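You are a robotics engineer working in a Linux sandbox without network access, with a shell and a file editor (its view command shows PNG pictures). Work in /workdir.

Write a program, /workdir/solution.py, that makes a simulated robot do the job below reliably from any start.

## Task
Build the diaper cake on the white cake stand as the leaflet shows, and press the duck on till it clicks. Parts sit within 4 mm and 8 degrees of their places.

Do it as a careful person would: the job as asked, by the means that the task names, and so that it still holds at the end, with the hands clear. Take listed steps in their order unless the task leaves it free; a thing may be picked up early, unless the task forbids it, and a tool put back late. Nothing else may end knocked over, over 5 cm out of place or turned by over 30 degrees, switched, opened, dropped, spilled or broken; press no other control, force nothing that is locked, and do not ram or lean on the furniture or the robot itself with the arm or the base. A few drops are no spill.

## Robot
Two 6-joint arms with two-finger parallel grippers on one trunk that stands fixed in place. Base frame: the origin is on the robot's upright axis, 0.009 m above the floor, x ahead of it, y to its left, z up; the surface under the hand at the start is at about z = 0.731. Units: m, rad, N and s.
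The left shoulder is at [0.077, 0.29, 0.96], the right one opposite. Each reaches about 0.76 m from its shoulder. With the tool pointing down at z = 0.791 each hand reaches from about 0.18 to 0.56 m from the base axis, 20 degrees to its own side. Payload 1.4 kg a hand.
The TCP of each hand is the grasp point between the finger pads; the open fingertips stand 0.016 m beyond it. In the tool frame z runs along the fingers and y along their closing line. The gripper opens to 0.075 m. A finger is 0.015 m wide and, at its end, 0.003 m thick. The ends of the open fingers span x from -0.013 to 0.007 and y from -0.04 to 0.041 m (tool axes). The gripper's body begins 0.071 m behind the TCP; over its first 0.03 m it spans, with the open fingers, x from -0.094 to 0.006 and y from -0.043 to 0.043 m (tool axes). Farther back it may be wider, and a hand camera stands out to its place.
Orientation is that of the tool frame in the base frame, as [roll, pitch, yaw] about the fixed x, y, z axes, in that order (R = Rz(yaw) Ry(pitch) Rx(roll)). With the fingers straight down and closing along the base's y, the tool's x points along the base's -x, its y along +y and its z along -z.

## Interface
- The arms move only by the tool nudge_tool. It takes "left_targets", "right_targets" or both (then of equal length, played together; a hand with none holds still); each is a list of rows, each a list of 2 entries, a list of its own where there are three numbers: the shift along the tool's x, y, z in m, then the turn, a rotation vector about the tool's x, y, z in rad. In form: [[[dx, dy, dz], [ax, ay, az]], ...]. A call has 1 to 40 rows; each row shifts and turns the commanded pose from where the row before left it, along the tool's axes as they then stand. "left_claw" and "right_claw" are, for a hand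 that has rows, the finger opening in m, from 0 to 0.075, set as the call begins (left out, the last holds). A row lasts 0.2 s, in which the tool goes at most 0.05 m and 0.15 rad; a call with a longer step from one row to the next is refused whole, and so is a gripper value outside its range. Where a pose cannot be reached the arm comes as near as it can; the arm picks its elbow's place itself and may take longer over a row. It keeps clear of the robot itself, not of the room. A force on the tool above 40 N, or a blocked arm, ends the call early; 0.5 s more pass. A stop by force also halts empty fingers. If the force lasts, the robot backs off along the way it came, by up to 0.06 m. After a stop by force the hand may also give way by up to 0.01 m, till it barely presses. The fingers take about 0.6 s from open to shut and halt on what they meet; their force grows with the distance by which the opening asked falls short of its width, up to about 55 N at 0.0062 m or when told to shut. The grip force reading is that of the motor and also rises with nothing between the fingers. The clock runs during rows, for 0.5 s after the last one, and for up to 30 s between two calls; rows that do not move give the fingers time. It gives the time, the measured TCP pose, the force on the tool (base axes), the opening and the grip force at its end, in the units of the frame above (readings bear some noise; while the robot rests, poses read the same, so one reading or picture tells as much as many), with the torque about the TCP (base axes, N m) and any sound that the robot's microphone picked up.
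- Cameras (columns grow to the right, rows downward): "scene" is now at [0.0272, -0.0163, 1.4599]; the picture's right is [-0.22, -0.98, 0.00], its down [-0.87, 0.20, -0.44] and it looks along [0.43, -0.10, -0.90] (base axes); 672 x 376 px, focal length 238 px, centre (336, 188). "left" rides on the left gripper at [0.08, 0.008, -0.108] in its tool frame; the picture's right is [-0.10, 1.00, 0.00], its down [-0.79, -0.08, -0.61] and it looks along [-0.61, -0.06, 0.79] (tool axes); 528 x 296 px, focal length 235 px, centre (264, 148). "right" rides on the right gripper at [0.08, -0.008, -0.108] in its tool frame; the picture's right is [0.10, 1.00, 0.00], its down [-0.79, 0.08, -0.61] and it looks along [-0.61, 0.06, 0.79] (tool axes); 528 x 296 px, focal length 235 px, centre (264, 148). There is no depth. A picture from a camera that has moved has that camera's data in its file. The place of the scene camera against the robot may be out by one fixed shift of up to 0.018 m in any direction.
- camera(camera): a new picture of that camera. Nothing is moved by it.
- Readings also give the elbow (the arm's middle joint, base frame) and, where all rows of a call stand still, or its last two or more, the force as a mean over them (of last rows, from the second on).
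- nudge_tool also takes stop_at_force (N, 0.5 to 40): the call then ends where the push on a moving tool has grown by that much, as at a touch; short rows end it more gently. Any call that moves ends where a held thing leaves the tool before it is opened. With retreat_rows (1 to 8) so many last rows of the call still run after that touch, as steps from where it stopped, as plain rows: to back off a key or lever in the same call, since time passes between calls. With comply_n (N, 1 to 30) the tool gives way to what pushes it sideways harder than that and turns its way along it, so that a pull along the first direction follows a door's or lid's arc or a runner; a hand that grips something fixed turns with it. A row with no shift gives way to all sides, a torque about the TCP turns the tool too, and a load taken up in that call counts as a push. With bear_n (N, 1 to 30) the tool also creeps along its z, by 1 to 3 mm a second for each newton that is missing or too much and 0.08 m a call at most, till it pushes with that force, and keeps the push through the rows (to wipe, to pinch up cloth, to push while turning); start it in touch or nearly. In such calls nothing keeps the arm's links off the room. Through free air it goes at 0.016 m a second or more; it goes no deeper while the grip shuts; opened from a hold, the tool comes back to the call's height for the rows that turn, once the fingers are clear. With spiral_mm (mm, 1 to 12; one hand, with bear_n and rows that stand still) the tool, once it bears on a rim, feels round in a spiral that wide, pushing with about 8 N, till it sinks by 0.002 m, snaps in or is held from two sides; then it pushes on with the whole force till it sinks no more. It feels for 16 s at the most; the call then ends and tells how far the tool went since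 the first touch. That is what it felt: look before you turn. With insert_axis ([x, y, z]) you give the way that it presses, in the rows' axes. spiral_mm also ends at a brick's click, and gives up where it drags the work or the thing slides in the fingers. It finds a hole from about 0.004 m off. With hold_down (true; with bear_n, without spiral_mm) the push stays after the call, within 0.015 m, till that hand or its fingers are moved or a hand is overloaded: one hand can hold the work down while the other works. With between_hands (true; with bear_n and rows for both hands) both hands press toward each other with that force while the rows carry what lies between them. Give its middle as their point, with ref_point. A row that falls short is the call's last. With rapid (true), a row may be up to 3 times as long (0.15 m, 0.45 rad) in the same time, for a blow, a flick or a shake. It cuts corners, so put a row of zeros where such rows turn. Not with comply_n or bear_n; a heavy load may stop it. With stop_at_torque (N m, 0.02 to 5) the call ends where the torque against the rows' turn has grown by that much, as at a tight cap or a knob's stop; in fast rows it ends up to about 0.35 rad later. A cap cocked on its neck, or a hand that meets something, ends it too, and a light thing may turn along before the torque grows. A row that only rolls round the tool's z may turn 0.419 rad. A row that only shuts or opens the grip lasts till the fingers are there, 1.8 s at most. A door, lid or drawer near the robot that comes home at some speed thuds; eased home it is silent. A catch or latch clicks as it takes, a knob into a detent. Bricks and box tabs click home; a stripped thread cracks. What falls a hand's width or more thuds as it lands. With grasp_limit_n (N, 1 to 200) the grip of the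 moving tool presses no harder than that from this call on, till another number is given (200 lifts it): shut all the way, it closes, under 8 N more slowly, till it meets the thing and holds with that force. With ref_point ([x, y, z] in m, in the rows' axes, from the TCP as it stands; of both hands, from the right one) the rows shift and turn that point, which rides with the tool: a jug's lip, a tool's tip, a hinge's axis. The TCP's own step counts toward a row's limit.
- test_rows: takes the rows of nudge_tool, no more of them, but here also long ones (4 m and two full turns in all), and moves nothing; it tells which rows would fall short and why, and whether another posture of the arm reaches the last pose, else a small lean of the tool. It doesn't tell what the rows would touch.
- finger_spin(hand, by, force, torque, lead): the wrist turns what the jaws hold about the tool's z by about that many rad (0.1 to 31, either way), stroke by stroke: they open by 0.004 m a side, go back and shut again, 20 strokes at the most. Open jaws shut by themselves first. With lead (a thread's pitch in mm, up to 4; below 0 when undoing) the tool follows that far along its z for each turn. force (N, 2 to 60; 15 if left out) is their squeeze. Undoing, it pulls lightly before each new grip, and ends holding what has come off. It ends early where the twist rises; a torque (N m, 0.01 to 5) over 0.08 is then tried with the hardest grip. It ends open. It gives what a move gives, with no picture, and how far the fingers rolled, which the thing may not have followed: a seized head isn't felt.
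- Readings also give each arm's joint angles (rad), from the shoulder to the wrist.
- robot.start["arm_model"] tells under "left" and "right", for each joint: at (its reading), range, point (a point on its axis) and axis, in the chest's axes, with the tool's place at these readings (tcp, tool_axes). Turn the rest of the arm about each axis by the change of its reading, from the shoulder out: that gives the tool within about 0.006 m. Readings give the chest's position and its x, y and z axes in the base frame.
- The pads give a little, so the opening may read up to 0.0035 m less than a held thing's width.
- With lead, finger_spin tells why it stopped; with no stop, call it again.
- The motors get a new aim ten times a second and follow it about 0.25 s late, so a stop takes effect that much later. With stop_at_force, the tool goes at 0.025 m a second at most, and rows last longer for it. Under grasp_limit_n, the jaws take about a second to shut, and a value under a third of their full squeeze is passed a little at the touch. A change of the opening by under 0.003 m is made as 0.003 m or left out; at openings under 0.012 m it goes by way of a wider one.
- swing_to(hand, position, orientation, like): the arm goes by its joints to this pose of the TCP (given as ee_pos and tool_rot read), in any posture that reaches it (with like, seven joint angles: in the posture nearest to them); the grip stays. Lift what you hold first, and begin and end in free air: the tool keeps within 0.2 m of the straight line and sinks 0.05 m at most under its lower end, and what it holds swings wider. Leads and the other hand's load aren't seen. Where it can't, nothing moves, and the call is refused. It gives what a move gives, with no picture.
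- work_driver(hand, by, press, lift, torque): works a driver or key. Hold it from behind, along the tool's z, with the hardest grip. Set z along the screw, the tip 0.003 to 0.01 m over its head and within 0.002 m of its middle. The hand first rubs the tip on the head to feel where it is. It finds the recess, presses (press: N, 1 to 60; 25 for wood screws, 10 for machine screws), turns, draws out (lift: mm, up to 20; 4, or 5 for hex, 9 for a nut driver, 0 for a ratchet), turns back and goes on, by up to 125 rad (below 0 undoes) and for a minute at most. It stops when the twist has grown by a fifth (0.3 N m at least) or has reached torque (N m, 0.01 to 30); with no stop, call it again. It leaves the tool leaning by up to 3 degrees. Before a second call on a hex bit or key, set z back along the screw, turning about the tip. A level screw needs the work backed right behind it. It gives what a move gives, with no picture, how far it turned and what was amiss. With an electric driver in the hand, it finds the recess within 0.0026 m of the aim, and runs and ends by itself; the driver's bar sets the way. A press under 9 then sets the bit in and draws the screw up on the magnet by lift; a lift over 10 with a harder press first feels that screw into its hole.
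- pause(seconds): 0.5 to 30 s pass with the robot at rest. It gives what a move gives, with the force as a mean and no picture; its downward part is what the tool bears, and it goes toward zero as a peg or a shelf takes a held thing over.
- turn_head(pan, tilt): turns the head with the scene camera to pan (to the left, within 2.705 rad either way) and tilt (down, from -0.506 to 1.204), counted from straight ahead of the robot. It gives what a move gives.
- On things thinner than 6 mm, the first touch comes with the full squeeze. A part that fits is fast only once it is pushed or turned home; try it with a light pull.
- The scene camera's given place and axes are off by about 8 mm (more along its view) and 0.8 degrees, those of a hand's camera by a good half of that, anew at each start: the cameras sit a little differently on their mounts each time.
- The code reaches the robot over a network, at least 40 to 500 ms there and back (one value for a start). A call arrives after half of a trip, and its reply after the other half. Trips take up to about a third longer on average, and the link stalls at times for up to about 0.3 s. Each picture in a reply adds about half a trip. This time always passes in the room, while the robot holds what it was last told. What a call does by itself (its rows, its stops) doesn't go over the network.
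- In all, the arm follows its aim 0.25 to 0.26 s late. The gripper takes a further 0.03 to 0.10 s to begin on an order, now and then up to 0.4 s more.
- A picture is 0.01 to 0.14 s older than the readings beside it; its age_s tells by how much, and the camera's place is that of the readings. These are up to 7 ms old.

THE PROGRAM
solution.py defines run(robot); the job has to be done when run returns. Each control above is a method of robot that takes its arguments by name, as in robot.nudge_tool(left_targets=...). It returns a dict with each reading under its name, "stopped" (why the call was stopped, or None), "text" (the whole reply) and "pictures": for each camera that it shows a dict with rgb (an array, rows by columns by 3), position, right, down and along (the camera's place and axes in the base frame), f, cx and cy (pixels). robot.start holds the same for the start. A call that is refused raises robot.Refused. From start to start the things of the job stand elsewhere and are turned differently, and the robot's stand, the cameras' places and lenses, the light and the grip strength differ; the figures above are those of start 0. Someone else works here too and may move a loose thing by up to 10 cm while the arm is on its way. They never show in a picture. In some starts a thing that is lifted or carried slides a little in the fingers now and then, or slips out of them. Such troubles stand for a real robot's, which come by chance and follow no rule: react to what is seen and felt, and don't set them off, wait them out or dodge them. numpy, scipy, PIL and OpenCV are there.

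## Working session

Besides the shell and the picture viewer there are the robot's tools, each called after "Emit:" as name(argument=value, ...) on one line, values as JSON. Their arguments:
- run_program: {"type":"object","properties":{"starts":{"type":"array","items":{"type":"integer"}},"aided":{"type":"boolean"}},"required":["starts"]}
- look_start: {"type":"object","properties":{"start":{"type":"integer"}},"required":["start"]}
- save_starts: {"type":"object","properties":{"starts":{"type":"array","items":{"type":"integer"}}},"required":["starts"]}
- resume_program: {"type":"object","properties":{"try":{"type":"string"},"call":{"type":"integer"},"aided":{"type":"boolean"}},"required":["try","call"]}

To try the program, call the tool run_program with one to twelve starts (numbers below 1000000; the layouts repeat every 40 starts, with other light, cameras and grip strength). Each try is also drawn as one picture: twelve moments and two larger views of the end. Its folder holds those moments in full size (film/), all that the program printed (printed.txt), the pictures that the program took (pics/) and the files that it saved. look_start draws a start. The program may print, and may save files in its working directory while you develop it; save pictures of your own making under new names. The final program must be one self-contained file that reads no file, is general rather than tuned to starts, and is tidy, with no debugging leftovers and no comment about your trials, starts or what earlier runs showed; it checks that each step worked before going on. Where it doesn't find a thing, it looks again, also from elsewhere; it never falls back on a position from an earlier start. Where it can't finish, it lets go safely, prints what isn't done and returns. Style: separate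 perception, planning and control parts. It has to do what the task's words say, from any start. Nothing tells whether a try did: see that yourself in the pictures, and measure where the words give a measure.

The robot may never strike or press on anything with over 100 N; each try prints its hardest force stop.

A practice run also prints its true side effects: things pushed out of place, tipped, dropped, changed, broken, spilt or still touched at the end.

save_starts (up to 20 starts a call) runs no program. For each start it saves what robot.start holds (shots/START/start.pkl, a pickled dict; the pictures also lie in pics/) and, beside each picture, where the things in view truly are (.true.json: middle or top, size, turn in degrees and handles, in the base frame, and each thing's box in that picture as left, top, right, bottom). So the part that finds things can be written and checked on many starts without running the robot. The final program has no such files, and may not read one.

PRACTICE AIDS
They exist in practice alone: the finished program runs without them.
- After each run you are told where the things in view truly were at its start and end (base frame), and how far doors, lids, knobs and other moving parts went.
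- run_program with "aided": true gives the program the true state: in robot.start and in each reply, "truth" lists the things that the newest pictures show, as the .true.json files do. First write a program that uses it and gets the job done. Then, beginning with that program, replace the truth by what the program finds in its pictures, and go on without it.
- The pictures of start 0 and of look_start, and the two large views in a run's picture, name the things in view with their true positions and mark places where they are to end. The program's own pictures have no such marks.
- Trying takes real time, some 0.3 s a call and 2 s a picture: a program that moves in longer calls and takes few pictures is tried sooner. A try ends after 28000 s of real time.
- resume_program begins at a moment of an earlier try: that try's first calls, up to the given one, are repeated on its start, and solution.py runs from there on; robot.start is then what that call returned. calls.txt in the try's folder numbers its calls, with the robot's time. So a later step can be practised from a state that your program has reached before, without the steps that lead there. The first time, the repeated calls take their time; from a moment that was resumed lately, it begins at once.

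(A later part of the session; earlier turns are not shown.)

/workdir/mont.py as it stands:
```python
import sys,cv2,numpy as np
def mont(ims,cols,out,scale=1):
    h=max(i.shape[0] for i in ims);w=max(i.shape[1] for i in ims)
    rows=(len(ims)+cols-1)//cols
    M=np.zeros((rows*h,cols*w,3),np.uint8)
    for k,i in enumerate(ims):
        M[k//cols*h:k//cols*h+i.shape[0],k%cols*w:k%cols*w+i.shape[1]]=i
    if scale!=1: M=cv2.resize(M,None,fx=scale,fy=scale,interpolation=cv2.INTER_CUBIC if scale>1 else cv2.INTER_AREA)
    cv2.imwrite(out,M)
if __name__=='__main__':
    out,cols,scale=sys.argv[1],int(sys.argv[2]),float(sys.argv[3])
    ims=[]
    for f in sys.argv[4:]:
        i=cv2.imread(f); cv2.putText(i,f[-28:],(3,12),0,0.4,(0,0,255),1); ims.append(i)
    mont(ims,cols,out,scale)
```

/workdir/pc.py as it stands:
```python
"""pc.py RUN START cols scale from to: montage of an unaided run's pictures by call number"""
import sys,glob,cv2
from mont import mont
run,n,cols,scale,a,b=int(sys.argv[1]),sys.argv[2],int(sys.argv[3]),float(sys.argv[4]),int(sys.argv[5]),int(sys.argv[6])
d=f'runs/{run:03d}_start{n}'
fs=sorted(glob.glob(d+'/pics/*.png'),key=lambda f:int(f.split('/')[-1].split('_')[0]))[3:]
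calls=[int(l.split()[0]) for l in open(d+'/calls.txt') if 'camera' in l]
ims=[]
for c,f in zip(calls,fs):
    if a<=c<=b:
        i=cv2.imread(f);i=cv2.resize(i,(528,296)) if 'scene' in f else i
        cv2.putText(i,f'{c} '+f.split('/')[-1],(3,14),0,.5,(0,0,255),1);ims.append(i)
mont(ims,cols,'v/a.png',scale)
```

```bash
cd /workdir && cat src/p5_job.py
```

```text
# ======================================================================================
# The job
# ======================================================================================

IN_HAND = np.array([.0008, .0005, .0008, .015, .015, .015])  # how a part shifts as the fingers shut
DUCK_TWIST = 2 * DEG  # the duck also turns a little then
PRESS_FORCES = (5, 8, 11, 14, 17, 22, 28, 35)
MOST_SETBACKS = 14


class Builder:
    def __init__(self, robot):
        self.world = World(robot)
        self.arms = {side: Arm(self.world, side) for side in SIDES}
        self.seats, self.finished, self.doubted = None, [], []

    def other(self, arm):
        return next(other for other in self.arms.values() if other is not arm)

    # ---- Getting to know the scene ----

    def measure_hands(self):
        """Finds each hand camera's mount from pictures of the fingers, shut and open."""
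        for side, arm in self.arms.items():
            arm.follow([[arm.model.joints[0], .1, 1.6, 1.3, 0, 0]], claw=0, rest=3)
            shots = [(self.world.picture(side), arm.model.gap)]
            arm.send([], claw=WIDE_OPEN, rest=4)
            arm.model.mount = fit_mount(arm.model.mount, shots + [(self.world.picture(side), arm.model.gap)])
            arm.follow([park_joints(side)])

    def calibrate(self, arm):
        """Finds the arm's errors from two looks at the table."""
        swing, sign = heading(self.world.stand.middle - arm.model.shoulder[:3, 3]), SIDES[arm.side]
        for joints in ([swing + sign * .25, .1, 1.55, 1.45, 0, 0], [swing + sign * .7, .3, 1.4, 1.45, 0, sign * 1.1]):
            arm.check(arm.follow([joints], rest=1))
            self.world.look(arm.side)
        arm.park()

    def view_from(self, arm, target, **wishes):
        """Brings the arm's camera to look at the target. Tells whether that could be done."""
        return any(arm.travel(joints, claw=WIDE_OPEN, rest=1)
                   for joints in itertools.islice(viewpoints(self.world, arm.model, target, **wishes), 4))

    def park(self):
        for arm in sorted(self.arms.values(), key=lambda arm: -arm.model.tool[Z, 3]):
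            try:
                arm.park()
            except Failed:
                self.other(arm).park()
                arm.glide(shift(z=.04) @ arm.model.tool, free=False)
                arm.park()

    def take_stock(self):
        """Clears and empties the hands, and finds everything on the table anew."""
        world = self.world
        if world.room:
            self.park()
        hunches = world.survey()
        for arm in self.arms.values():
            if arm.load:
                self.set_aside(arm, arm.load)
                arm.park()
            if not arm.model.calibrated and world.stand in world.parts:
                self.calibrate(arm)
        for kind, (x, y) in hunches + [(None, spot) for spot in grid([.58, .33], [-.48, -.16, .16, .48])]:
            if any(kind in (None, part.kind) for part in world.missing):
                arm = self.arms['left' if y > 0 else 'right']
                self.other(arm).park()
                if self.view_from(arm, (x, y, 0), height=75 * DEG, distance=.32):
                    world.search(world.look(arm.side))
        if world.stand in world.missing:
            raise Failed('the cake stand is not to be seen')

    def look_at(self, part, side, height):
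        """A close view of the part from about this compass direction and elevation, or None."""
        eye = part.middle + circle(.15, 0, side)
        arm = min(self.arms.values(), key=lambda arm: length(eye - arm.model.shoulder[:3, 3]))
        self.other(arm).park()
        target = part.middle + circle(.4 * part.kind.radius, 0, side)
        if self.view_from(arm, target, side=side, height=height, distance=.21):
            return self.confirm(arm.side, part)
        return None

    def find_bow(self, ring):
        """Looks down on a ring from several sides until its bow stands out. A bow that is not
        seen at all is taken to be on the far side."""
        world, evidence = self.world, np.zeros(len(BOW_TURNS))
        bows = heading(ring.pose[:3, X]) + BOW + BOW_TURNS
        near = heading(-ring.middle)
        belief = -(wrap(BOW_TURNS) / (1.5 * DEG)).clip(-7, 7) ** 2 if ring.oriented else -3 * np.cos(bows - near)
        for blind, aside in np.array([(60, 10), (-60, 70), (0, -15), (130, -70), (-130, 30), (180, 90)]) * DEG:
            side, bow = near + blind, bows[(evidence + belief).argmax()]
            if ring.oriented or evidence.max() > 12:
                side = bow + np.copysign(1, wrap(near - bow)) * aside
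            view = self.look_at(ring, side, 45 * DEG)
            if view:
                evidence += bow_evidence(view, (ring.kind, ring.pose), world.shapes())
            rivals = abs(wrap(BOW_TURNS - BOW_TURNS[evidence.argmax()])) > 4.5 * DEG
            if evidence.max() > max(60, evidence[rivals].max() + 20):
                break
        best = (np.maximum(evidence, 0) + belief).argmax()
        ring.anchor = ring.anchor @ turn(Z, BOW_TURNS[best])
        ring.oriented |= evidence[best] > 25

    def confirm(self, camera, part):
        """Looks, and makes sure that this part and all others in sight are still where they were.
        A loose part that fits the view only in part is looked for anew, once."""
        view = self.world.look(camera, part)
        gone = self.world.gone(view)
        edges, share = view.support[part]
        if camera != 'scene' and edges > 40 and share < (.3 if part.seat or part in self.doubted else .72):
            gone.append(part)
            self.doubted.append(part)
        for each in gone:
            each.lose()
        if gone:
            raise Failed(f'the {gone[0].kind.name} is no longer where it was')
        return view

    def choose_seats(self):
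        world, stand = self.world, self.world.stand
        for kind in (BAND, DUCK):
            if not world.of(kind):
                raise Failed(f'the {kind.name} is not to be seen')
        self.inspect(world.of(BAND)[0])
        stand.anchor = shift(*stand.anchor[:3, 3])
        self.seats = cake_seats(stand, choose_phase(world))

    # ---- Moving one part ----

    def pick(self, arm, part, grasp):
        """Grips and lifts the part. Tells whether it is seen to be firmly held."""
        world, grip, opening = self.world, GRIPS[part.kind], opening_for(part)
        self.other(arm).park()
        ready = arm.model.solve(pre_grasp(part.pose @ grasp))
        if not arm.travel(ready, claw=opening if part.seat else WIDE_OPEN, rest=1):
            arm.model.setbacks.append(arm.model.solve(part.pose @ grasp))
            raise Failed(f'there is no way to the {part.kind.name}')
        part.loosen(part.doubt / 10)
        for camera in ('scene', arm.side):
            self.confirm(camera, part)
        tool = arm.model.nearest(part.pose @ grasp, (0, 0, .007))
        arm.glide(shift(z=.028) @ tool, claw=opening)
        arm.settle(shift(z=.028) @ tool, .15 * (opening - grip.width))
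        if arm.lower(shift(z=.028) @ tool, .028) > .007:
            raise arm.setback(f'the fingers did not get round the {part.kind.name}')
        if not part.seat:
            arm.settle(tool, .0015, upright_weight=1)
        arm.grip(0, grip.force)
        if not grip.held[0] < arm.model.gap < grip.held[1]:
            arm.grip(opening)
            raise arm.setback(f'the {part.kind.name} is not between the fingers')
        local, seat = inverse(arm.model.tool) @ part.pose, part.seat
        centred = arm.model.tool @ shift(y=-(local @ grasp)[Y, 3]) @ local @ turn(Z, DUCK_TWIST * (part.kind is DUCK))
        part.put(centred, all_ways(.002, .08) if part.kind is DUCK else IN_HAND, arm.model)
        if part.kind in RINGS:  # it swings round till its wall lies flat on the pads
            part.loosen(all_ways(0, .06))
        part.seat, part.lost_at, part.inspected = None, None, False
        if part.kind is DUCK:  # out of a hard grip, it would shoot off the table if it slipped
            arm.grip(0, LIGHT_GRIP)
        arm.glide(shift(z=max(.03, seat.approach[Z] if seat else 0)) @ arm.model.tool, free=False)
        edges, share = world.look(arm.side, part).support[part]
        return (edges < 30 or share > .55) and arm.miss(part.pose @ grasp)[Z] < .007

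    def release_costs(self, arm, part, seat):
        """The turns about its axis that make no difference to the held part, and what setting it
        down costs by way of release and by turn."""
        spins = turn(Z, TURNS if part.kind in ROLLS else np.zeros(1))
        grasps = spins @ inverse(part.local)
        return spins, np.min([seat.rate(Space(self.world, arm.model, brush=brush), grasps, -.002) + extra
                              for brush, extra in ((0, 0), (BRUSH, HOPELESS))], 0)

    def transfer(self, arm, part, grasp, seat):
        """Takes the part to the seat, or puts it back at once if it does not lie well in the hand."""
        origin = part.seat or Seat(part.kind, part.pose)
        firm = self.pick(arm, part, grasp)
        if origin.stand or firm and np.isfinite(self.release_costs(arm, part, seat)[1]).any():
            return self.place(arm, part, seat)
        arm.lower(arm.model.tool, (arm.model.tool - origin.pose @ grasp)[Z, 3])
        part.put(origin.pose, on_table(.004, .05))
        self.release(arm, part, origin, [arm.side])
        raise arm.setback(f'the {part.kind.name} did not lie well in the hand')

    def place(self, arm, part, seat):
        world, (spins, costs) = self.world, self.release_costs(arm, part, seat)
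        if not np.isfinite(costs).any():
            raise arm.setback(f'the {part.kind.name} cannot be set down as it is held')
        release, spin = np.unravel_index(costs.argmin(), costs.shape)
        part.lost_at, planned = seat.home if seat.stand else None, part.local

        def tool_at(*offset, roomier=0):
            pose = seat.pose @ RELEASES[max(release, min(release + roomier, 3))][0] @ spins[spin]
            hold = clear_hold(Space(world, arm.model), pose, planned, part.local)
            return arm.model.nearest(shift(*offset) @ pose @ inverse(hold), hold[:3, 3])

        if not arm.travel(arm.model.solve(tool_at(*seat.approach)), rest=1):
            arm.model.setbacks.append(arm.model.solve(tool_at(0, 0, 0)))
            raise Failed(f'there is no way to the place of the {part.kind.name}')
        cameras = [arm.side]
        if seat.stand:
            helper = self.other(arm)
            if part.kind is DUCK:
                wishes = dict(target=seat.pose[:3, 3] + [0, 0, .008], height=12 * DEG, distance=.2)
            else:
                wishes = dict(target=seat.pose[:3, 3] + [0, 0, min(seat.hover, .055) + .025], height=48 * DEG)
            helps = self.view_from(helper, work=[tool_at(*seat.approach), tool_at(0, 0, 0)], **wishes)
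            cameras.append(helper.side if helps else 'scene')
            world.loosen_cake(.001)
            self.confirm('scene', world.stand)
            if part.kind is DUCK:
                arm.grip(0, GRIPS[DUCK].force)
        self.watch(part, cameras)
        try:
            if seat.stand:
                arm.settle(tool_at(*seat.approach), .002, part.local[:3, 3])
            self.insert(arm, part, seat, tool_at, cameras)
        except Slipped:
            part.put(seat.pose)
        except Failed:
            if not world.clicked:
                for offset in ((0, 0, seat.hover), seat.approach):
                    arm.glide(tool_at(*offset), free=False)
                raise
        self.release(arm, part, seat, cameras)

    def watch(self, part, cameras):
        """Sees how the held part lies in the hand and where the cake is below it."""
        part.loosen(IN_HAND / 2)
        edges, shares = np.transpose([borne_out(self.world.look(camera, part).support, self.world.cake)
                                      for camera in cameras])
        if edges.sum() > 150 and edges @ shares < .35 * edges.sum():
            raise Failed('the cake is no longer where it was')

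    def insert(self, arm, part, seat, tool_at, cameras):
        """Lowers the held part into its seat, and begins again if it catches or arrives askew.
        A roll that has caught leans further outward the next time."""
        pegged, catches = part.kind in PEGGED, 0
        for attempt in range(4):
            tool_at = functools.partial(tool_at, roomier=catches * (part.kind in ROLLS))
            arm.glide(tool_at(0, 0, seat.hover), .012, rest=1)
            if seat.stand:
                self.watch(part, cameras)
            arm.settle(tool_at(0, 0, seat.hover), seat.precision, part.local[:3, 3])
            short = arm.lower(tool_at(0, 0, seat.hover), seat.hover)
            if not seat.stand:
                return
            if short > .003 and pegged and not self.world.clicked:
                sunk = arm.feel_round(min(short - .002, .0035))
                height = part.pose[Z, 3] - seat.pose[Z, 3] + .004
                short = arm.lower(tool_at(0, 0, height), height) if sunk else short
            self.world.loosen_cake(.001 if short < .004 else .003, .0005)
            high = .006 + .002 * attempt if part.kind in ROLLS else .004
            catches += short > .004
            if short < high or self.world.clicked:
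                self.watch(part, cameras)
                off = arm.miss(tool_at(0, 0, 0), part.local[:3, 3])
                centred = pegged or length(off[:2]) < seat.precision + .001 * (1 + attempt)
                if off[Z] < high and centred or self.world.clicked:
                    return
        raise arm.setback(f'the {part.kind.name} does not go down into its place')

    def release(self, arm, part, seat, cameras):
        """Opens the fingers as far as there is room, draws back and sees how the part has come to rest."""
        world, grip = self.world, GRIPS[part.kind]
        space = Space(world, arm.model, without=[part])
        way_up = arm.model.solve(shift(z=np.array([0, .015, .03])) @ arm.model.tool)
        spare = np.arange(.003, .0121, .001)
        room = np.array([space.clearance(way_up, grip.width + 2 * each).min() for each in spare])
        level = turn(Z, heading((part.pose @ inverse(seat.pose))[:3, X])) @ seat.pose
        part.seat = seat.home if seat.stand else None
        level[:3, 3] = np.r_[(seat if part.seat and part.kind in PEGGED else part).pose[:2, 3], seat.pose[Z, 3]]
        part.put(level)
        part.loosen(part.doubt / 5 + on_table(.001))
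        part.placings += bool(seat.stand)
        arm.grip(grip.width + 2 * spare[np.argmax(np.minimum(spare, 2 * room + .002))])
        arm.glide(shift(z=.025) @ arm.model.tool, .004)
        arm.glide(pre_grasp(shift(z=-.025) @ arm.model.tool), rest=1)
        world.loosen_cake(.0005, .0005)
        edges, shares = np.transpose([world.look(camera, part).support[part] for camera in cameras])
        if edges.sum() > 30 and (shares * (edges >= 10)).max() < .35:
            part.lose()
            raise Failed(f'the {part.kind.name} has not stayed as it was let go')

    def set_aside(self, arm, part):
        """Sets a held part down on a free spot of the table."""
        space, spots = Space(self.world, arm.model), Transfers(self.world, part).free_spots()
        if not spots:
            raise Failed(f'there is no room for the {part.kind.name} on the table')
        rests = turn(Z, TURNS) @ resting(part)
        grasps = rests @ inverse(part.local)
        costs = np.array([Seat(part.kind, shift(*spot)).rate(space, grasps, -.002)[0] for spot in spots])
        spot, way = np.unravel_index(costs.argmin(), costs.shape)
        self.place(arm, part, Seat(part.kind, shift(*spots[spot]) @ rests[way]))

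    def draw_nearer(self, part):
        """Draws a part that is too far to grasp toward the robot. Tells whether there was a way."""
        cost, side, opening, stages, stroke = plan_draw(self.world, part)
        arm = self.arms[side]
        self.other(arm).park()
        if not np.isfinite(cost) or not arm.travel(arm.model.solve(part.pose @ stages[0]), claw=opening, rest=1):
            return False
        self.confirm(side, part)
        ready, tool = part.pose @ stages[[0, -1]]
        arm.settle(ready, .002)
        if opening:
            arm.nip_and_draw(tool, stroke, opening)
        else:
            arm.rake(shift(z=0 if part.kind in RINGS else -.018) @ tool, stroke)
        part.put(shift(*stroke * (1 if opening else .5)) @ part.pose)
        arm.park()
        part.lose()
        self.take_stock()
        return True

    def move(self, parts, seats):
        """Makes the first move of the best way of bringing one of the parts to one of the seats.
        Tells whether there was a way."""
        for directly, brush in ((len(parts) > 1, 0), (False, 0), (False, BRUSH)):
            plans = [(*Transfers(self.world, part, brush=brush).plan(seats, directly), part) for part in parts]
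            cost, side, grasp, target, part = min(plans, key=lambda plan: plan[0])
            if np.isfinite(cost):
                self.transfer(self.arms[side], part, grasp, target)
                return True
        return False

    # ---- The leaflet's steps ----

    def turn_round(self, ring):
        """Brings a ring whose bow is hidden nearer, and turns it. Tells whether there was a way."""
        spots = sorted(Transfers(self.world, ring).free_spots(), key=lambda spot: length(spot - [.33, 0]))
        turns = turn(Z, heading(ring.pose[:3, X]) + np.array([90, 135, -135, -90]) * DEG)
        seats = [Seat(ring.kind, shift(*spot) @ each) for spot in spots[:3] for each in turns]
        return bool(seats) and self.move([ring], seats)

    def make_room(self, pose, others):
        """Takes the nearest roll among these parts away from the pose. Tells whether there was a way."""
        for part in sorted(others, key=lambda part: length(part.middle - pose[:3, 3])):
            if part.kind in ROLLS and ROLL_RADIUS < length((part.pose - pose)[:2, 3]) < .2:
                spots = [spot for spot in Transfers(self.world, part).free_spots() if length(spot - pose[:2, 3]) > .2]
                if spots and self.move([part], [Seat(part.kind, shift(*spot)) for spot in spots]):
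                    return True
        return False

    def correct(self, seated):
        """Sets a part anew that does not sit well, if need be after taking its neighbours out.
        Tells whether anything was moved."""
        crowded = len(seated) > 3 and len(seated) == seated[0].kind.count  # then a new grasp disturbs the others
        astray = [part for part in seated if part.seat.misfit(part) > min(.5 + .12 * part.placings + .06 * crowded, 1)]
        return (any(self.move([part], [part.seat]) for part in astray)
                or any(self.make_room(part.pose, seated) for part in astray if part.seat.misfit(part) > .8))

    def advance(self, loose, seated, seats):
        """Makes one move toward filling the next free seat. Tells whether there was a way."""
        order = ring_order(self.world, seats)[1] if len(seats) > 1 else [0]
        if any(self.move(loose, [seats[i]]) for i in order):
            return True
        if seats[order[0]].hemmed_in(self.world):
            return self.make_room(seats[order[0]].pose, seated)
        bystanders = [part for part in self.world.parts if not part.seat]
        return any(map(self.draw_nearer, loose)) or any(self.make_room(part.pose, bystanders) for part in loose)

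    def fill(self, kind, seats):
        """Fills the seats of one step."""
        world = self.world
        for count in range(4 * len(seats) + 10):
            if len(world.of(kind)) < kind.count and all(part.seat for part in world.of(kind)):
                self.take_stock()
            seated = [part for part in world.of(kind) if part.seat]
            loose = [part for part in world.of(kind) if not part.seat]
            for part in seated + loose:
                if not part.inspected:
                    self.inspect(part)
            if world.clicked:
                return
            if count < 2 and any(not part.oriented and self.turn_round(part) for part in loose) or self.correct(seated):
                continue
            if len(seated) == len(seats):
                return
            if not loose:
                raise Failed(f'a {kind.name} is not to be seen')
            if not self.advance(loose, seated, seats):
                raise Failed(f'no hand can bring the {kind.name} to its place')
        raise Failed(f'the {kind.name} does not stay in its place')

    def inspect(self, part):
        """Finds out which way a part faces, where that matters, and looks over a full ring of rolls."""
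        if part.kind in RINGS:
            self.find_bow(part)
        if part.kind is BAND and part.seat:
            self.follow_band(part)
        if part.kind in ROLLS and sum(bool(each.seat) for each in self.world.of(part.kind)) == part.kind.count:
            self.world.loosen_cake(.0005, .0012)
            self.look_at(part, heading(part.middle - self.world.stand.middle), 72 * DEG)
        if part.kind is DUCK and part.seat:
            part.loosen(on_table(0, .12))
            for height, aside in ((50, 0), (70, 180)):
                self.look_at(part, heading(part.pose[:3, X]) + aside * DEG, height * DEG)
        part.inspected = True

    def follow_band(self, band):
        """The stand is round, so the band's bow sets the cake's front: the plan is turned to it."""
        stand, off = self.world.stand, heading((inverse(band.seat.pose) @ band.pose)[:3, X])
        if abs(off) < ALLOWED_TURN / 2:
            stand.anchor = stand.anchor @ turn(Z, off)

    def press_duck(self):
        """Lays the shut fingers across the duck's back and presses until it clicks."""
        world, duck = self.world, self.world.of(DUCK)[0]
        cost, side, press = plan_press(world, duck.pose)
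        arm, helper = self.arms[side], self.other(self.arms[side])
        above = shift(z=.035) @ duck.pose @ press
        helper.park()
        if not np.isfinite(cost) or not arm.travel(arm.model.solve(above), rest=1):
            raise Failed('there is no way to press on the duck')
        arm.grip(0)
        helps = self.view_from(helper, duck.pose[:3, 3], height=25 * DEG, work=[above, duck.pose @ press])
        cameras = [side, helper.side if helps else 'scene']
        for camera in cameras:
            self.confirm(camera, duck)
        above = shift(z=.024) @ duck.pose @ press
        arm.glide(above)
        arm.settle(above, .001, BLADE)
        if arm.lower(above, .027) < .012:
            arm.push_down(BLADE, PRESS_FORCES)
        arm.glide(shift(z=.035) @ arm.model.tool, free=False, rest=1)
        world.loosen_cake(.002)
        duck.loosen([0, 0, .003, 0, 0, .05])
        if not world.clicked:
            for camera in cameras:
                self.confirm(camera, duck)
            duck.inspected = False
            raise arm.setback('the duck has not clicked')

    def work(self):
        """Goes on from wherever the job stands."""
        if not self.world.clicked:
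            self.take_stock()
            if not self.seats:
                self.choose_seats()
            for kind, seats in self.seats.items():
                if kind not in self.finished or kind is DUCK:
                    self.fill(kind, seats)
                    self.finished.append(kind)
        if not self.world.clicked:
            self.press_duck()
        self.park()

    def let_go(self):
        """Sets down what the hands hold, if need be on whatever is below, and clears them."""
        for arm in self.arms.values():
            self.persist(lambda: arm.load and self.set_aside(arm, arm.load), 3)
            if arm.load:
                arm.lower(arm.model.tool, arm.load.pose[Z, 3])
                arm.load.lose()
                arm.grip(WIDE_OPEN)
        self.park()

    def undone(self):
        """What the cake still lacks."""
        for kind in (BAND, DIAPER, TIER, TERRY, DUCK):
            placed = sum(part.oriented and part.seat.misfit(part) <= 1 for part in self.world.of(kind) if part.seat)
            if placed < kind.count:
                yield f'{kind.name}: {kind.count - placed} of {kind.count} not in place'
        if not self.world.clicked:
            yield 'the duck has not clicked'

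    def persist(self, action, tries):
        """Tries the action again after each setback. Tells whether it came to its end."""
        for _ in range(tries):
            try:
                action()
                return True
            except Exception as failure:  # a refused call, too: whatever it was, the scene is looked at anew
                print('Setback:', failure)
        return False

    def build(self):
        if not (self.persist(self.measure_hands, 2) and self.persist(self.work, MOST_SETBACKS)):
            self.persist(self.let_go, 3)
        undone = list(self.undone())
        print('Not done: ' + '; '.join(undone) if undone else 'The cake is built and the duck has clicked.')


def run(robot):
    Builder(robot).build()
```

```bash
cd /workdir && python pc.py 45 1019 3 1 26 80
```

```text
(no output)
```

View /workdir/v/a.png

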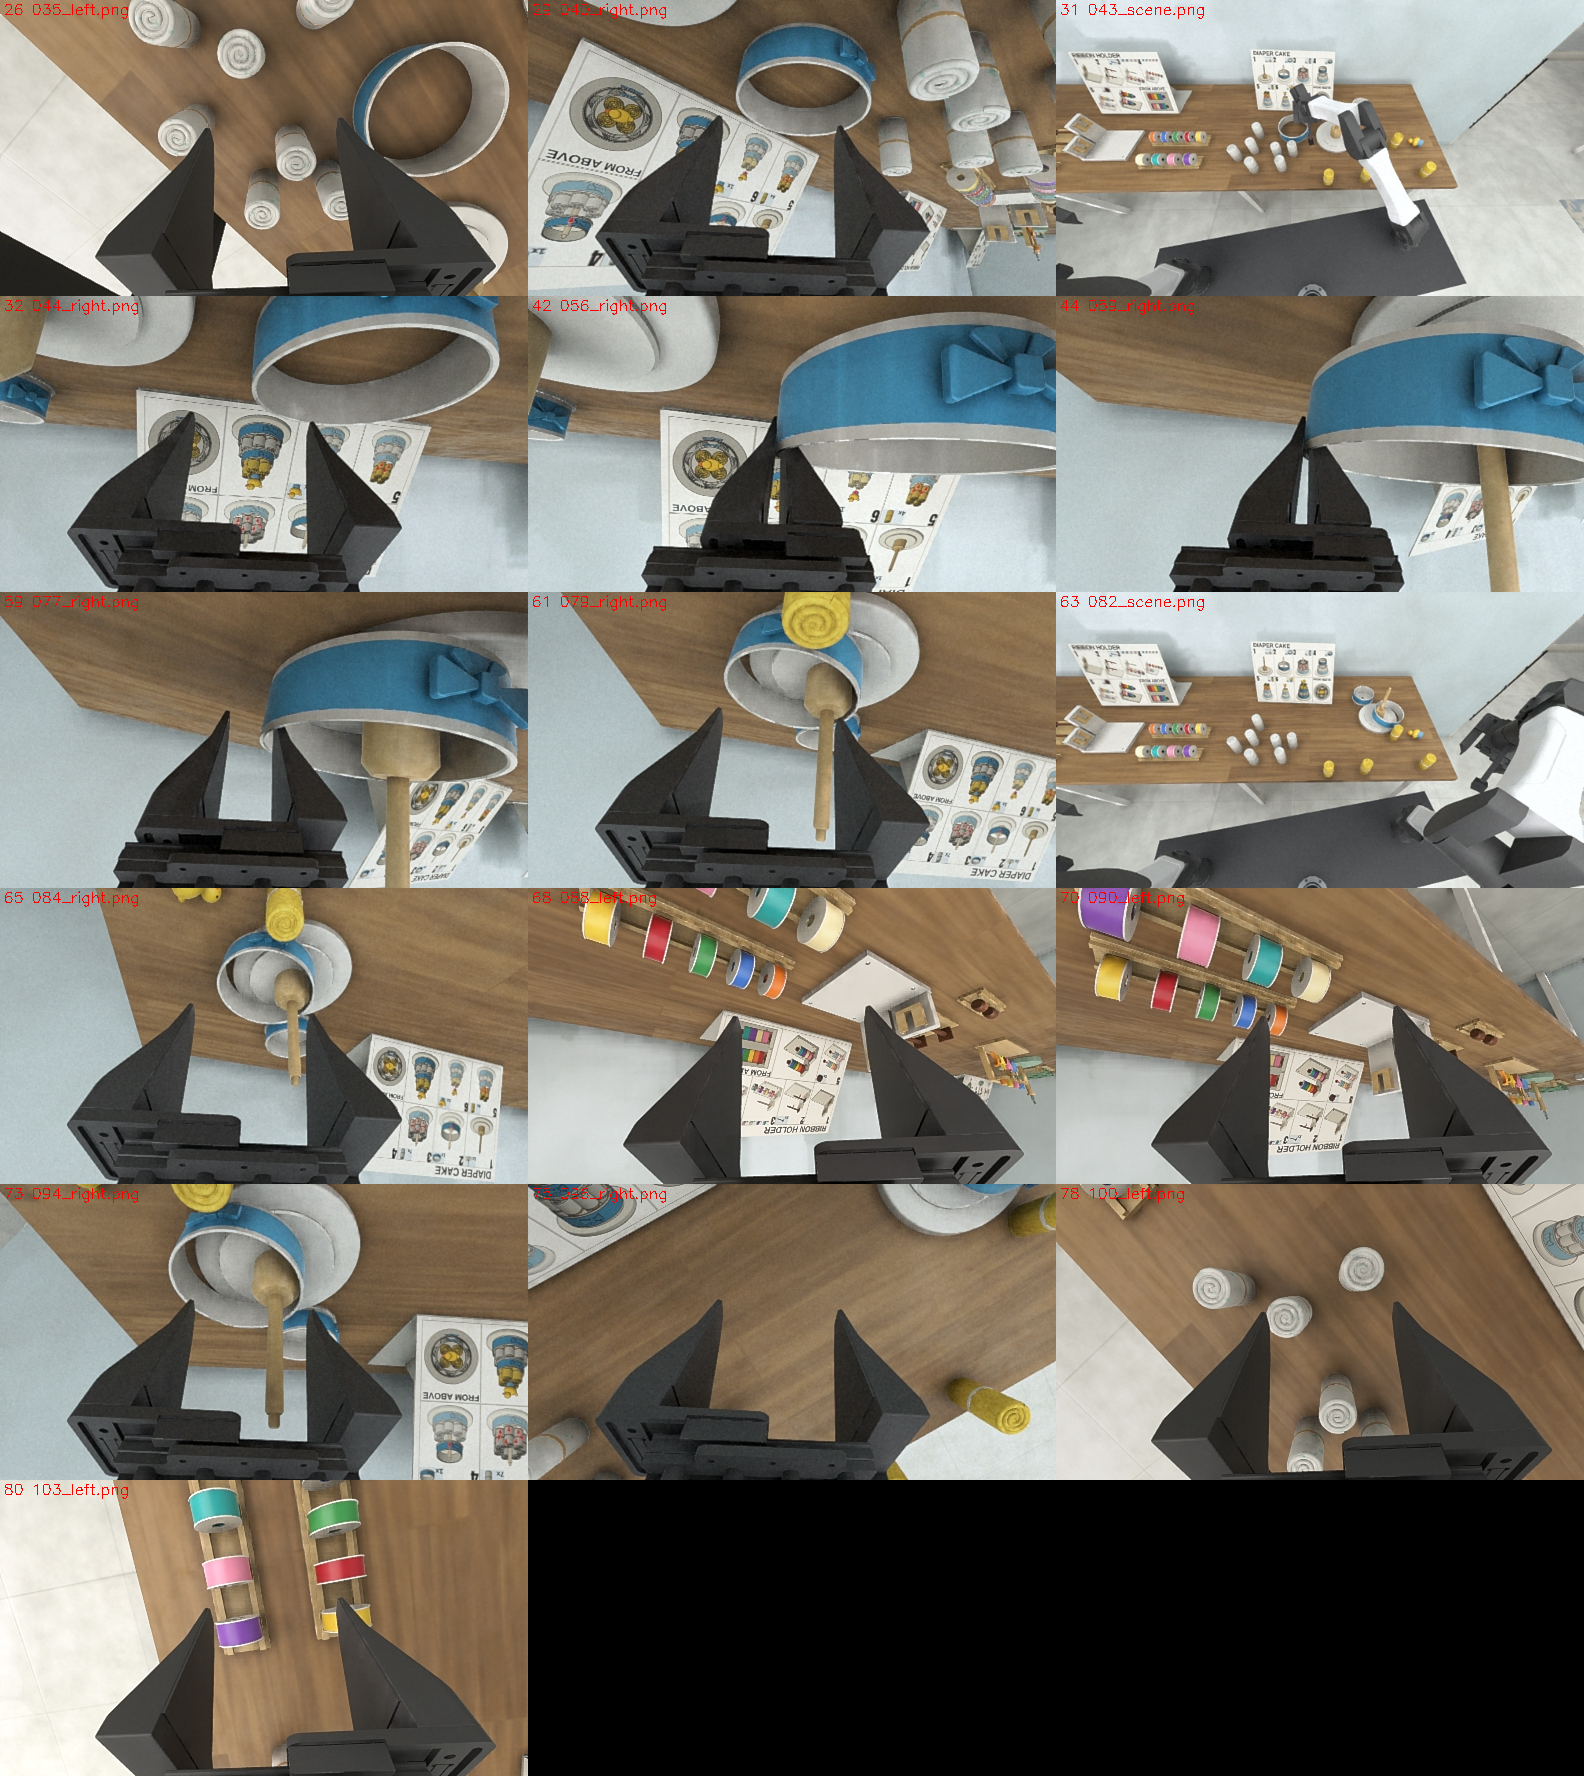

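```bash
cd /workdir && cat src/p4_control.py
```

```text
# ======================================================================================
# Control: friction makes each joint trail its aim, so the aim leads by what was last needed.
# ======================================================================================

class Arm:
    PLAY = np.array([.004, .012, .011, .008, .007, .006])
    STIFFNESS = np.array([80, 80, 80, 11, 10, 10])  # N m per rad
    ROW_SHIFT, ROW_TURN, MOST_ROWS = 0.048, 0.145, 32

    def __init__(self, world, side):
        self.world, self.side, self.model = world, side, world.arms[side]
        self.aim, self.wanted = self.model.joints.copy(), self.model.joints.copy()
        self.way = np.ones(6, int)  # the way that each joint was last driven
        self.moved = np.zeros(6, bool)  # the joints that the last move drove
        self.lead = np.array([0 * self.PLAY, self.PLAY, -self.PLAY])  # by way, then by joint
        self.reply = world.robot.start

    @staticmethod
    def steps(path):
        tools = link_frames(np.asarray(path))[:, 6]
        moves = inverse(tools[:-1]) @ tools[1:]
        return np.stack([moves[:, :3, 3], rotation_vector(moves)], 1)

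    def row_counts(self, path):
        return (length(self.steps(path)) / [self.ROW_SHIFT, self.ROW_TURN]).max(1)

    def send(self, aims, claw=None, rest=0, **options):
        """Drives the aim through these joint angles. Tells whether the call ran to its end."""
        path = [self.aim]
        for aim in aims:
            count = int(1.1 * self.row_counts([path[-1], aim])[0]) + 1
            path += list(np.linspace(path[-1], aim, count + 1)[1:])
        path += [path[-1]] * rest
        if claw is not None:
            options[self.side + '_claw'] = float(np.clip(claw, 0, WIDE_OPEN))
        for first in range(0, len(path) - 1, self.MOST_ROWS):
            stretch = path[first:first + self.MOST_ROWS + 1]
            options[self.side + '_targets'] = self.steps(stretch).round(7).tolist()
            self.reply = self.world.robot.nudge_tool(**options)
            self.world.read(self.reply)
            self.aim = stretch[-1]
            if self.reply['stopped'] or any('out of reach' in key for key in self.reply):
                self.wanted = self.model.joints.copy()
                self.aim = self.wanted + (0 if self.reply['stopped'] else self.lead[self.way, range(6)])
                return False
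        return True

    def drive(self, path, free=True, **options):
        """Takes the joints through these angles, one row each. In free air it learns the leads."""
        aims, turning_point = [], self.model.joints
        moved = np.zeros(6, bool)
        for joints in path:
            going = abs(joints - turning_point) > .003
            self.way = np.where(going, np.sign(joints - turning_point), self.way).astype(int)
            turning_point, moved = np.where(going, joints, turning_point), moved | going
            aims.append(np.where(moved, joints + self.lead[self.way, range(6)], self.aim))
        self.wanted, self.moved = np.array(path[-1]), moved
        done = self.send(np.clip(aims, JOINT_LOW - .005, JOINT_HIGH + .005), **options)
        self.model.slack = self.way.astype(float)
        if done and free:
            self.learn()
        return done

    def learn(self):
        teachable = self.moved & (self.aim > JOINT_LOW) & (self.aim < JOINT_HIGH)
        self.lead[self.way, range(6)] += .6 * teachable * np.clip(self.wanted - self.model.joints, -.02, .02)
        self.lead = self.lead.clip(-.045, .045)

    def follow(self, corners, pace=1.0, **options):
        """Goes along straight lines in joint space, easing in and out."""
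        corners = np.vstack([self.model.joints, corners])
        dense = np.vstack([corners[:1]] + [np.linspace(a, b, 9)[1:] for a, b in zip(corners, corners[1:])])
        covered_rows = np.r_[0, np.cumsum(self.row_counts(dense) + 1e-9)]
        count = int(covered_rows[-1] / (.8 * pace)) + 3
        speeds = np.minimum(np.minimum(np.arange(count), np.arange(count)[::-1]) + .7, 2.5)
        marks = np.cumsum(speeds) / speeds.sum() * covered_rows[-1]
        return self.drive(np.transpose([np.interp(marks, covered_rows, column) for column in dense.T]), **options)

    @property
    def load(self):
        return next((part for part in self.world.parts if part.holder is self.model), None)

    def check(self, done):
        why = self.reply['stopped'] or 'out of reach'
        for part in self.world.parts:
            if part.holder and ('left the tool' in why or part.holder.gap < GRIPS[part.kind].held[0]):
                part.lose()
                raise Slipped(f'the {part.kind.name} has slipped out of the fingers')
        if not done:
            raise self.setback(f'the {self.side} arm did not get there: {why}')

    def setback(self, why):
        """A failure, whose posture later plans will avoid."""
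        self.model.setbacks.append(self.model.joints)
        return Failed(why)

    def travel(self, goal, **options):
        """Goes to these joint angles, clear of everything. Tells whether there was a way."""
        path = Space(self.world, self.model, with_other_arm=True, with_load=True).path(goal)
        if path is not None:
            self.check(self.follow(path, .7 if self.load else 1, **options))
        return path is not None

    def park(self):
        goal = park_joints(self.side)
        if abs(goal - self.model.joints).max() > .1 and not self.travel(goal):
            raise Failed(f'the {self.side} arm finds no way back')

    def glide(self, tool, step=0.007, start=None, **options):
        """Moves the tool along a straight line to this pose."""
        start = self.model.tool if start is None else start
        move = np.r_[tool[:3, 3] - start[:3, 3], rotation_vector(tool @ inverse(start))]
        count = int(max(length(move[:3]), .12 * length(move[3:])) / step) + 1
        tools = np.array([displaced(start, share * move) for share in np.linspace(0, 1, count + 1)[1:]])
        self.check(self.drive(self.model.solve(tools, self.way_between(start, tool)), **options))

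    def way_between(self, start, end):
        change = self.model.solve(end) - self.model.solve(start)
        return np.where(abs(change) > .003, np.sign(change), self.way)

    def miss(self, tool, point=(0, 0, 0)):
        """How far a point that rides with the tool is from where this tool pose would have it."""
        return ((self.model.tool - tool) @ np.r_[point, 1])[:3]

    def settle(self, tool, tolerance, point=(0, 0, 0), upright_weight=0.5, tries=8):
        """Runs up to the pose, each joint the way it turns for going down, till the tool is there."""
        way = self.way_between(tool, shift(z=-.03) @ tool)
        joints = self.model.solve(tool, way)
        for attempt in range(tries):
            near = length(self.miss(tool, point) * [1, 1, upright_weight]) < tolerance * (1 + .1 * attempt)
            if near and (self.way == way)[1:4].all():
                break
            self.check(self.drive([joints - back * way * self.PLAY for back in (1, 1, .6, .25, 0)]))

    def lower(self, tool, depth):
        """Goes straight down from this pose in ever shorter stages, until something holds the tool up.
        Tells how far above the end it has stayed."""
        lead = self.lead.copy()
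        for left in (.085, .06, .036, .018, .008, .003, 0):
            if left < depth - .004 or not left:
                goal = shift(z=left - depth) @ tool
                self.glide(goal, min(.005, .0015 + left / 8), free=False)
                for _ in range(2):
                    if self.miss(goal)[Z] > (.005 if left else .0025):
                        self.learn()
                        self.glide(goal, .002, free=False)
                if self.miss(goal)[Z] > .005:
                    break
                if left:
                    self.learn()
        short = self.miss(shift(z=-depth) @ tool)[Z]
        if short > .003:
            self.lead = lead
        return short

    def feel_round(self, depth):
        """Circles ever wider with a light push down. Tells whether the tool has sunk that far."""
        start = self.model.tool
        for radius in (.0012, .002, .0028, .0036, .0045):
            spiral = circle(radius * np.minimum(np.arange(1, 15) / 3, 1), -.007, np.arange(14) * 30 * DEG)
            self.check(self.drive(self.model.solve(shift(*np.vstack([spiral, [0, 0, -.007]]).T) @ start), free=False))
            if self.miss(start)[Z] < -depth:
                return True
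        return False

    def push_down(self, point, forces):
        """Presses a point of the tool straight down, harder and harder, and eases off again: each
        joint is wound up like a spring by its share of the load. It ends at the duck's click."""
        frames, relaxed = self.model.frames(self.model.joints), self.aim
        axes = frames[range(6), :3, JOINT_AXES]
        wind_up = -np.cross(axes, carry(frames[6], point[None]) - frames[:6, :3, 3])[:, Z] / self.STIFFNESS
        for force in forces:
            before, loaded = self.model.tool, self.model.joints
            done = self.send(np.linspace(self.aim, relaxed + force * wind_up, 5)[1:], rest=2)
            if self.reply['stopped']:  # the aim is then where the joints stood before they sprang back
                self.aim = loaded
            if self.world.clicked or not done or length(self.miss(before, point)) > .008:
                break
        self.check(self.send(np.linspace(self.aim, relaxed, 9)[1:], rest=1))

    def rake(self, tool, stroke):
        self.glide(tool, .004, free=False)
        self.glide(shift(*stroke) @ tool, .003, start=tool, free=False)
        self.glide(shift(*-stroke / 8 + [0, 0, .05]) @ self.model.tool, free=False)

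    def nip_and_draw(self, tool, stroke, opening):
        for short in (.022, .01, 0):
            self.glide(self.model.nearest(tool @ shift(z=-short), (0, 0, .016)), .003)
            self.settle(self.model.nearest(tool @ shift(z=-short), (0, 0, .016)), .0015, upright_weight=1, tries=3)
        self.grip(0, LIGHT_GRIP)
        self.glide(shift(*stroke) @ tool, .004, start=tool, free=False)
        self.grip(opening)
        self.glide(self.model.tool @ shift(z=-.04), .004)

    def grip(self, opening, force=200):
        self.check(self.send([], claw=opening, rest=1, grasp_limit_n=force))
```

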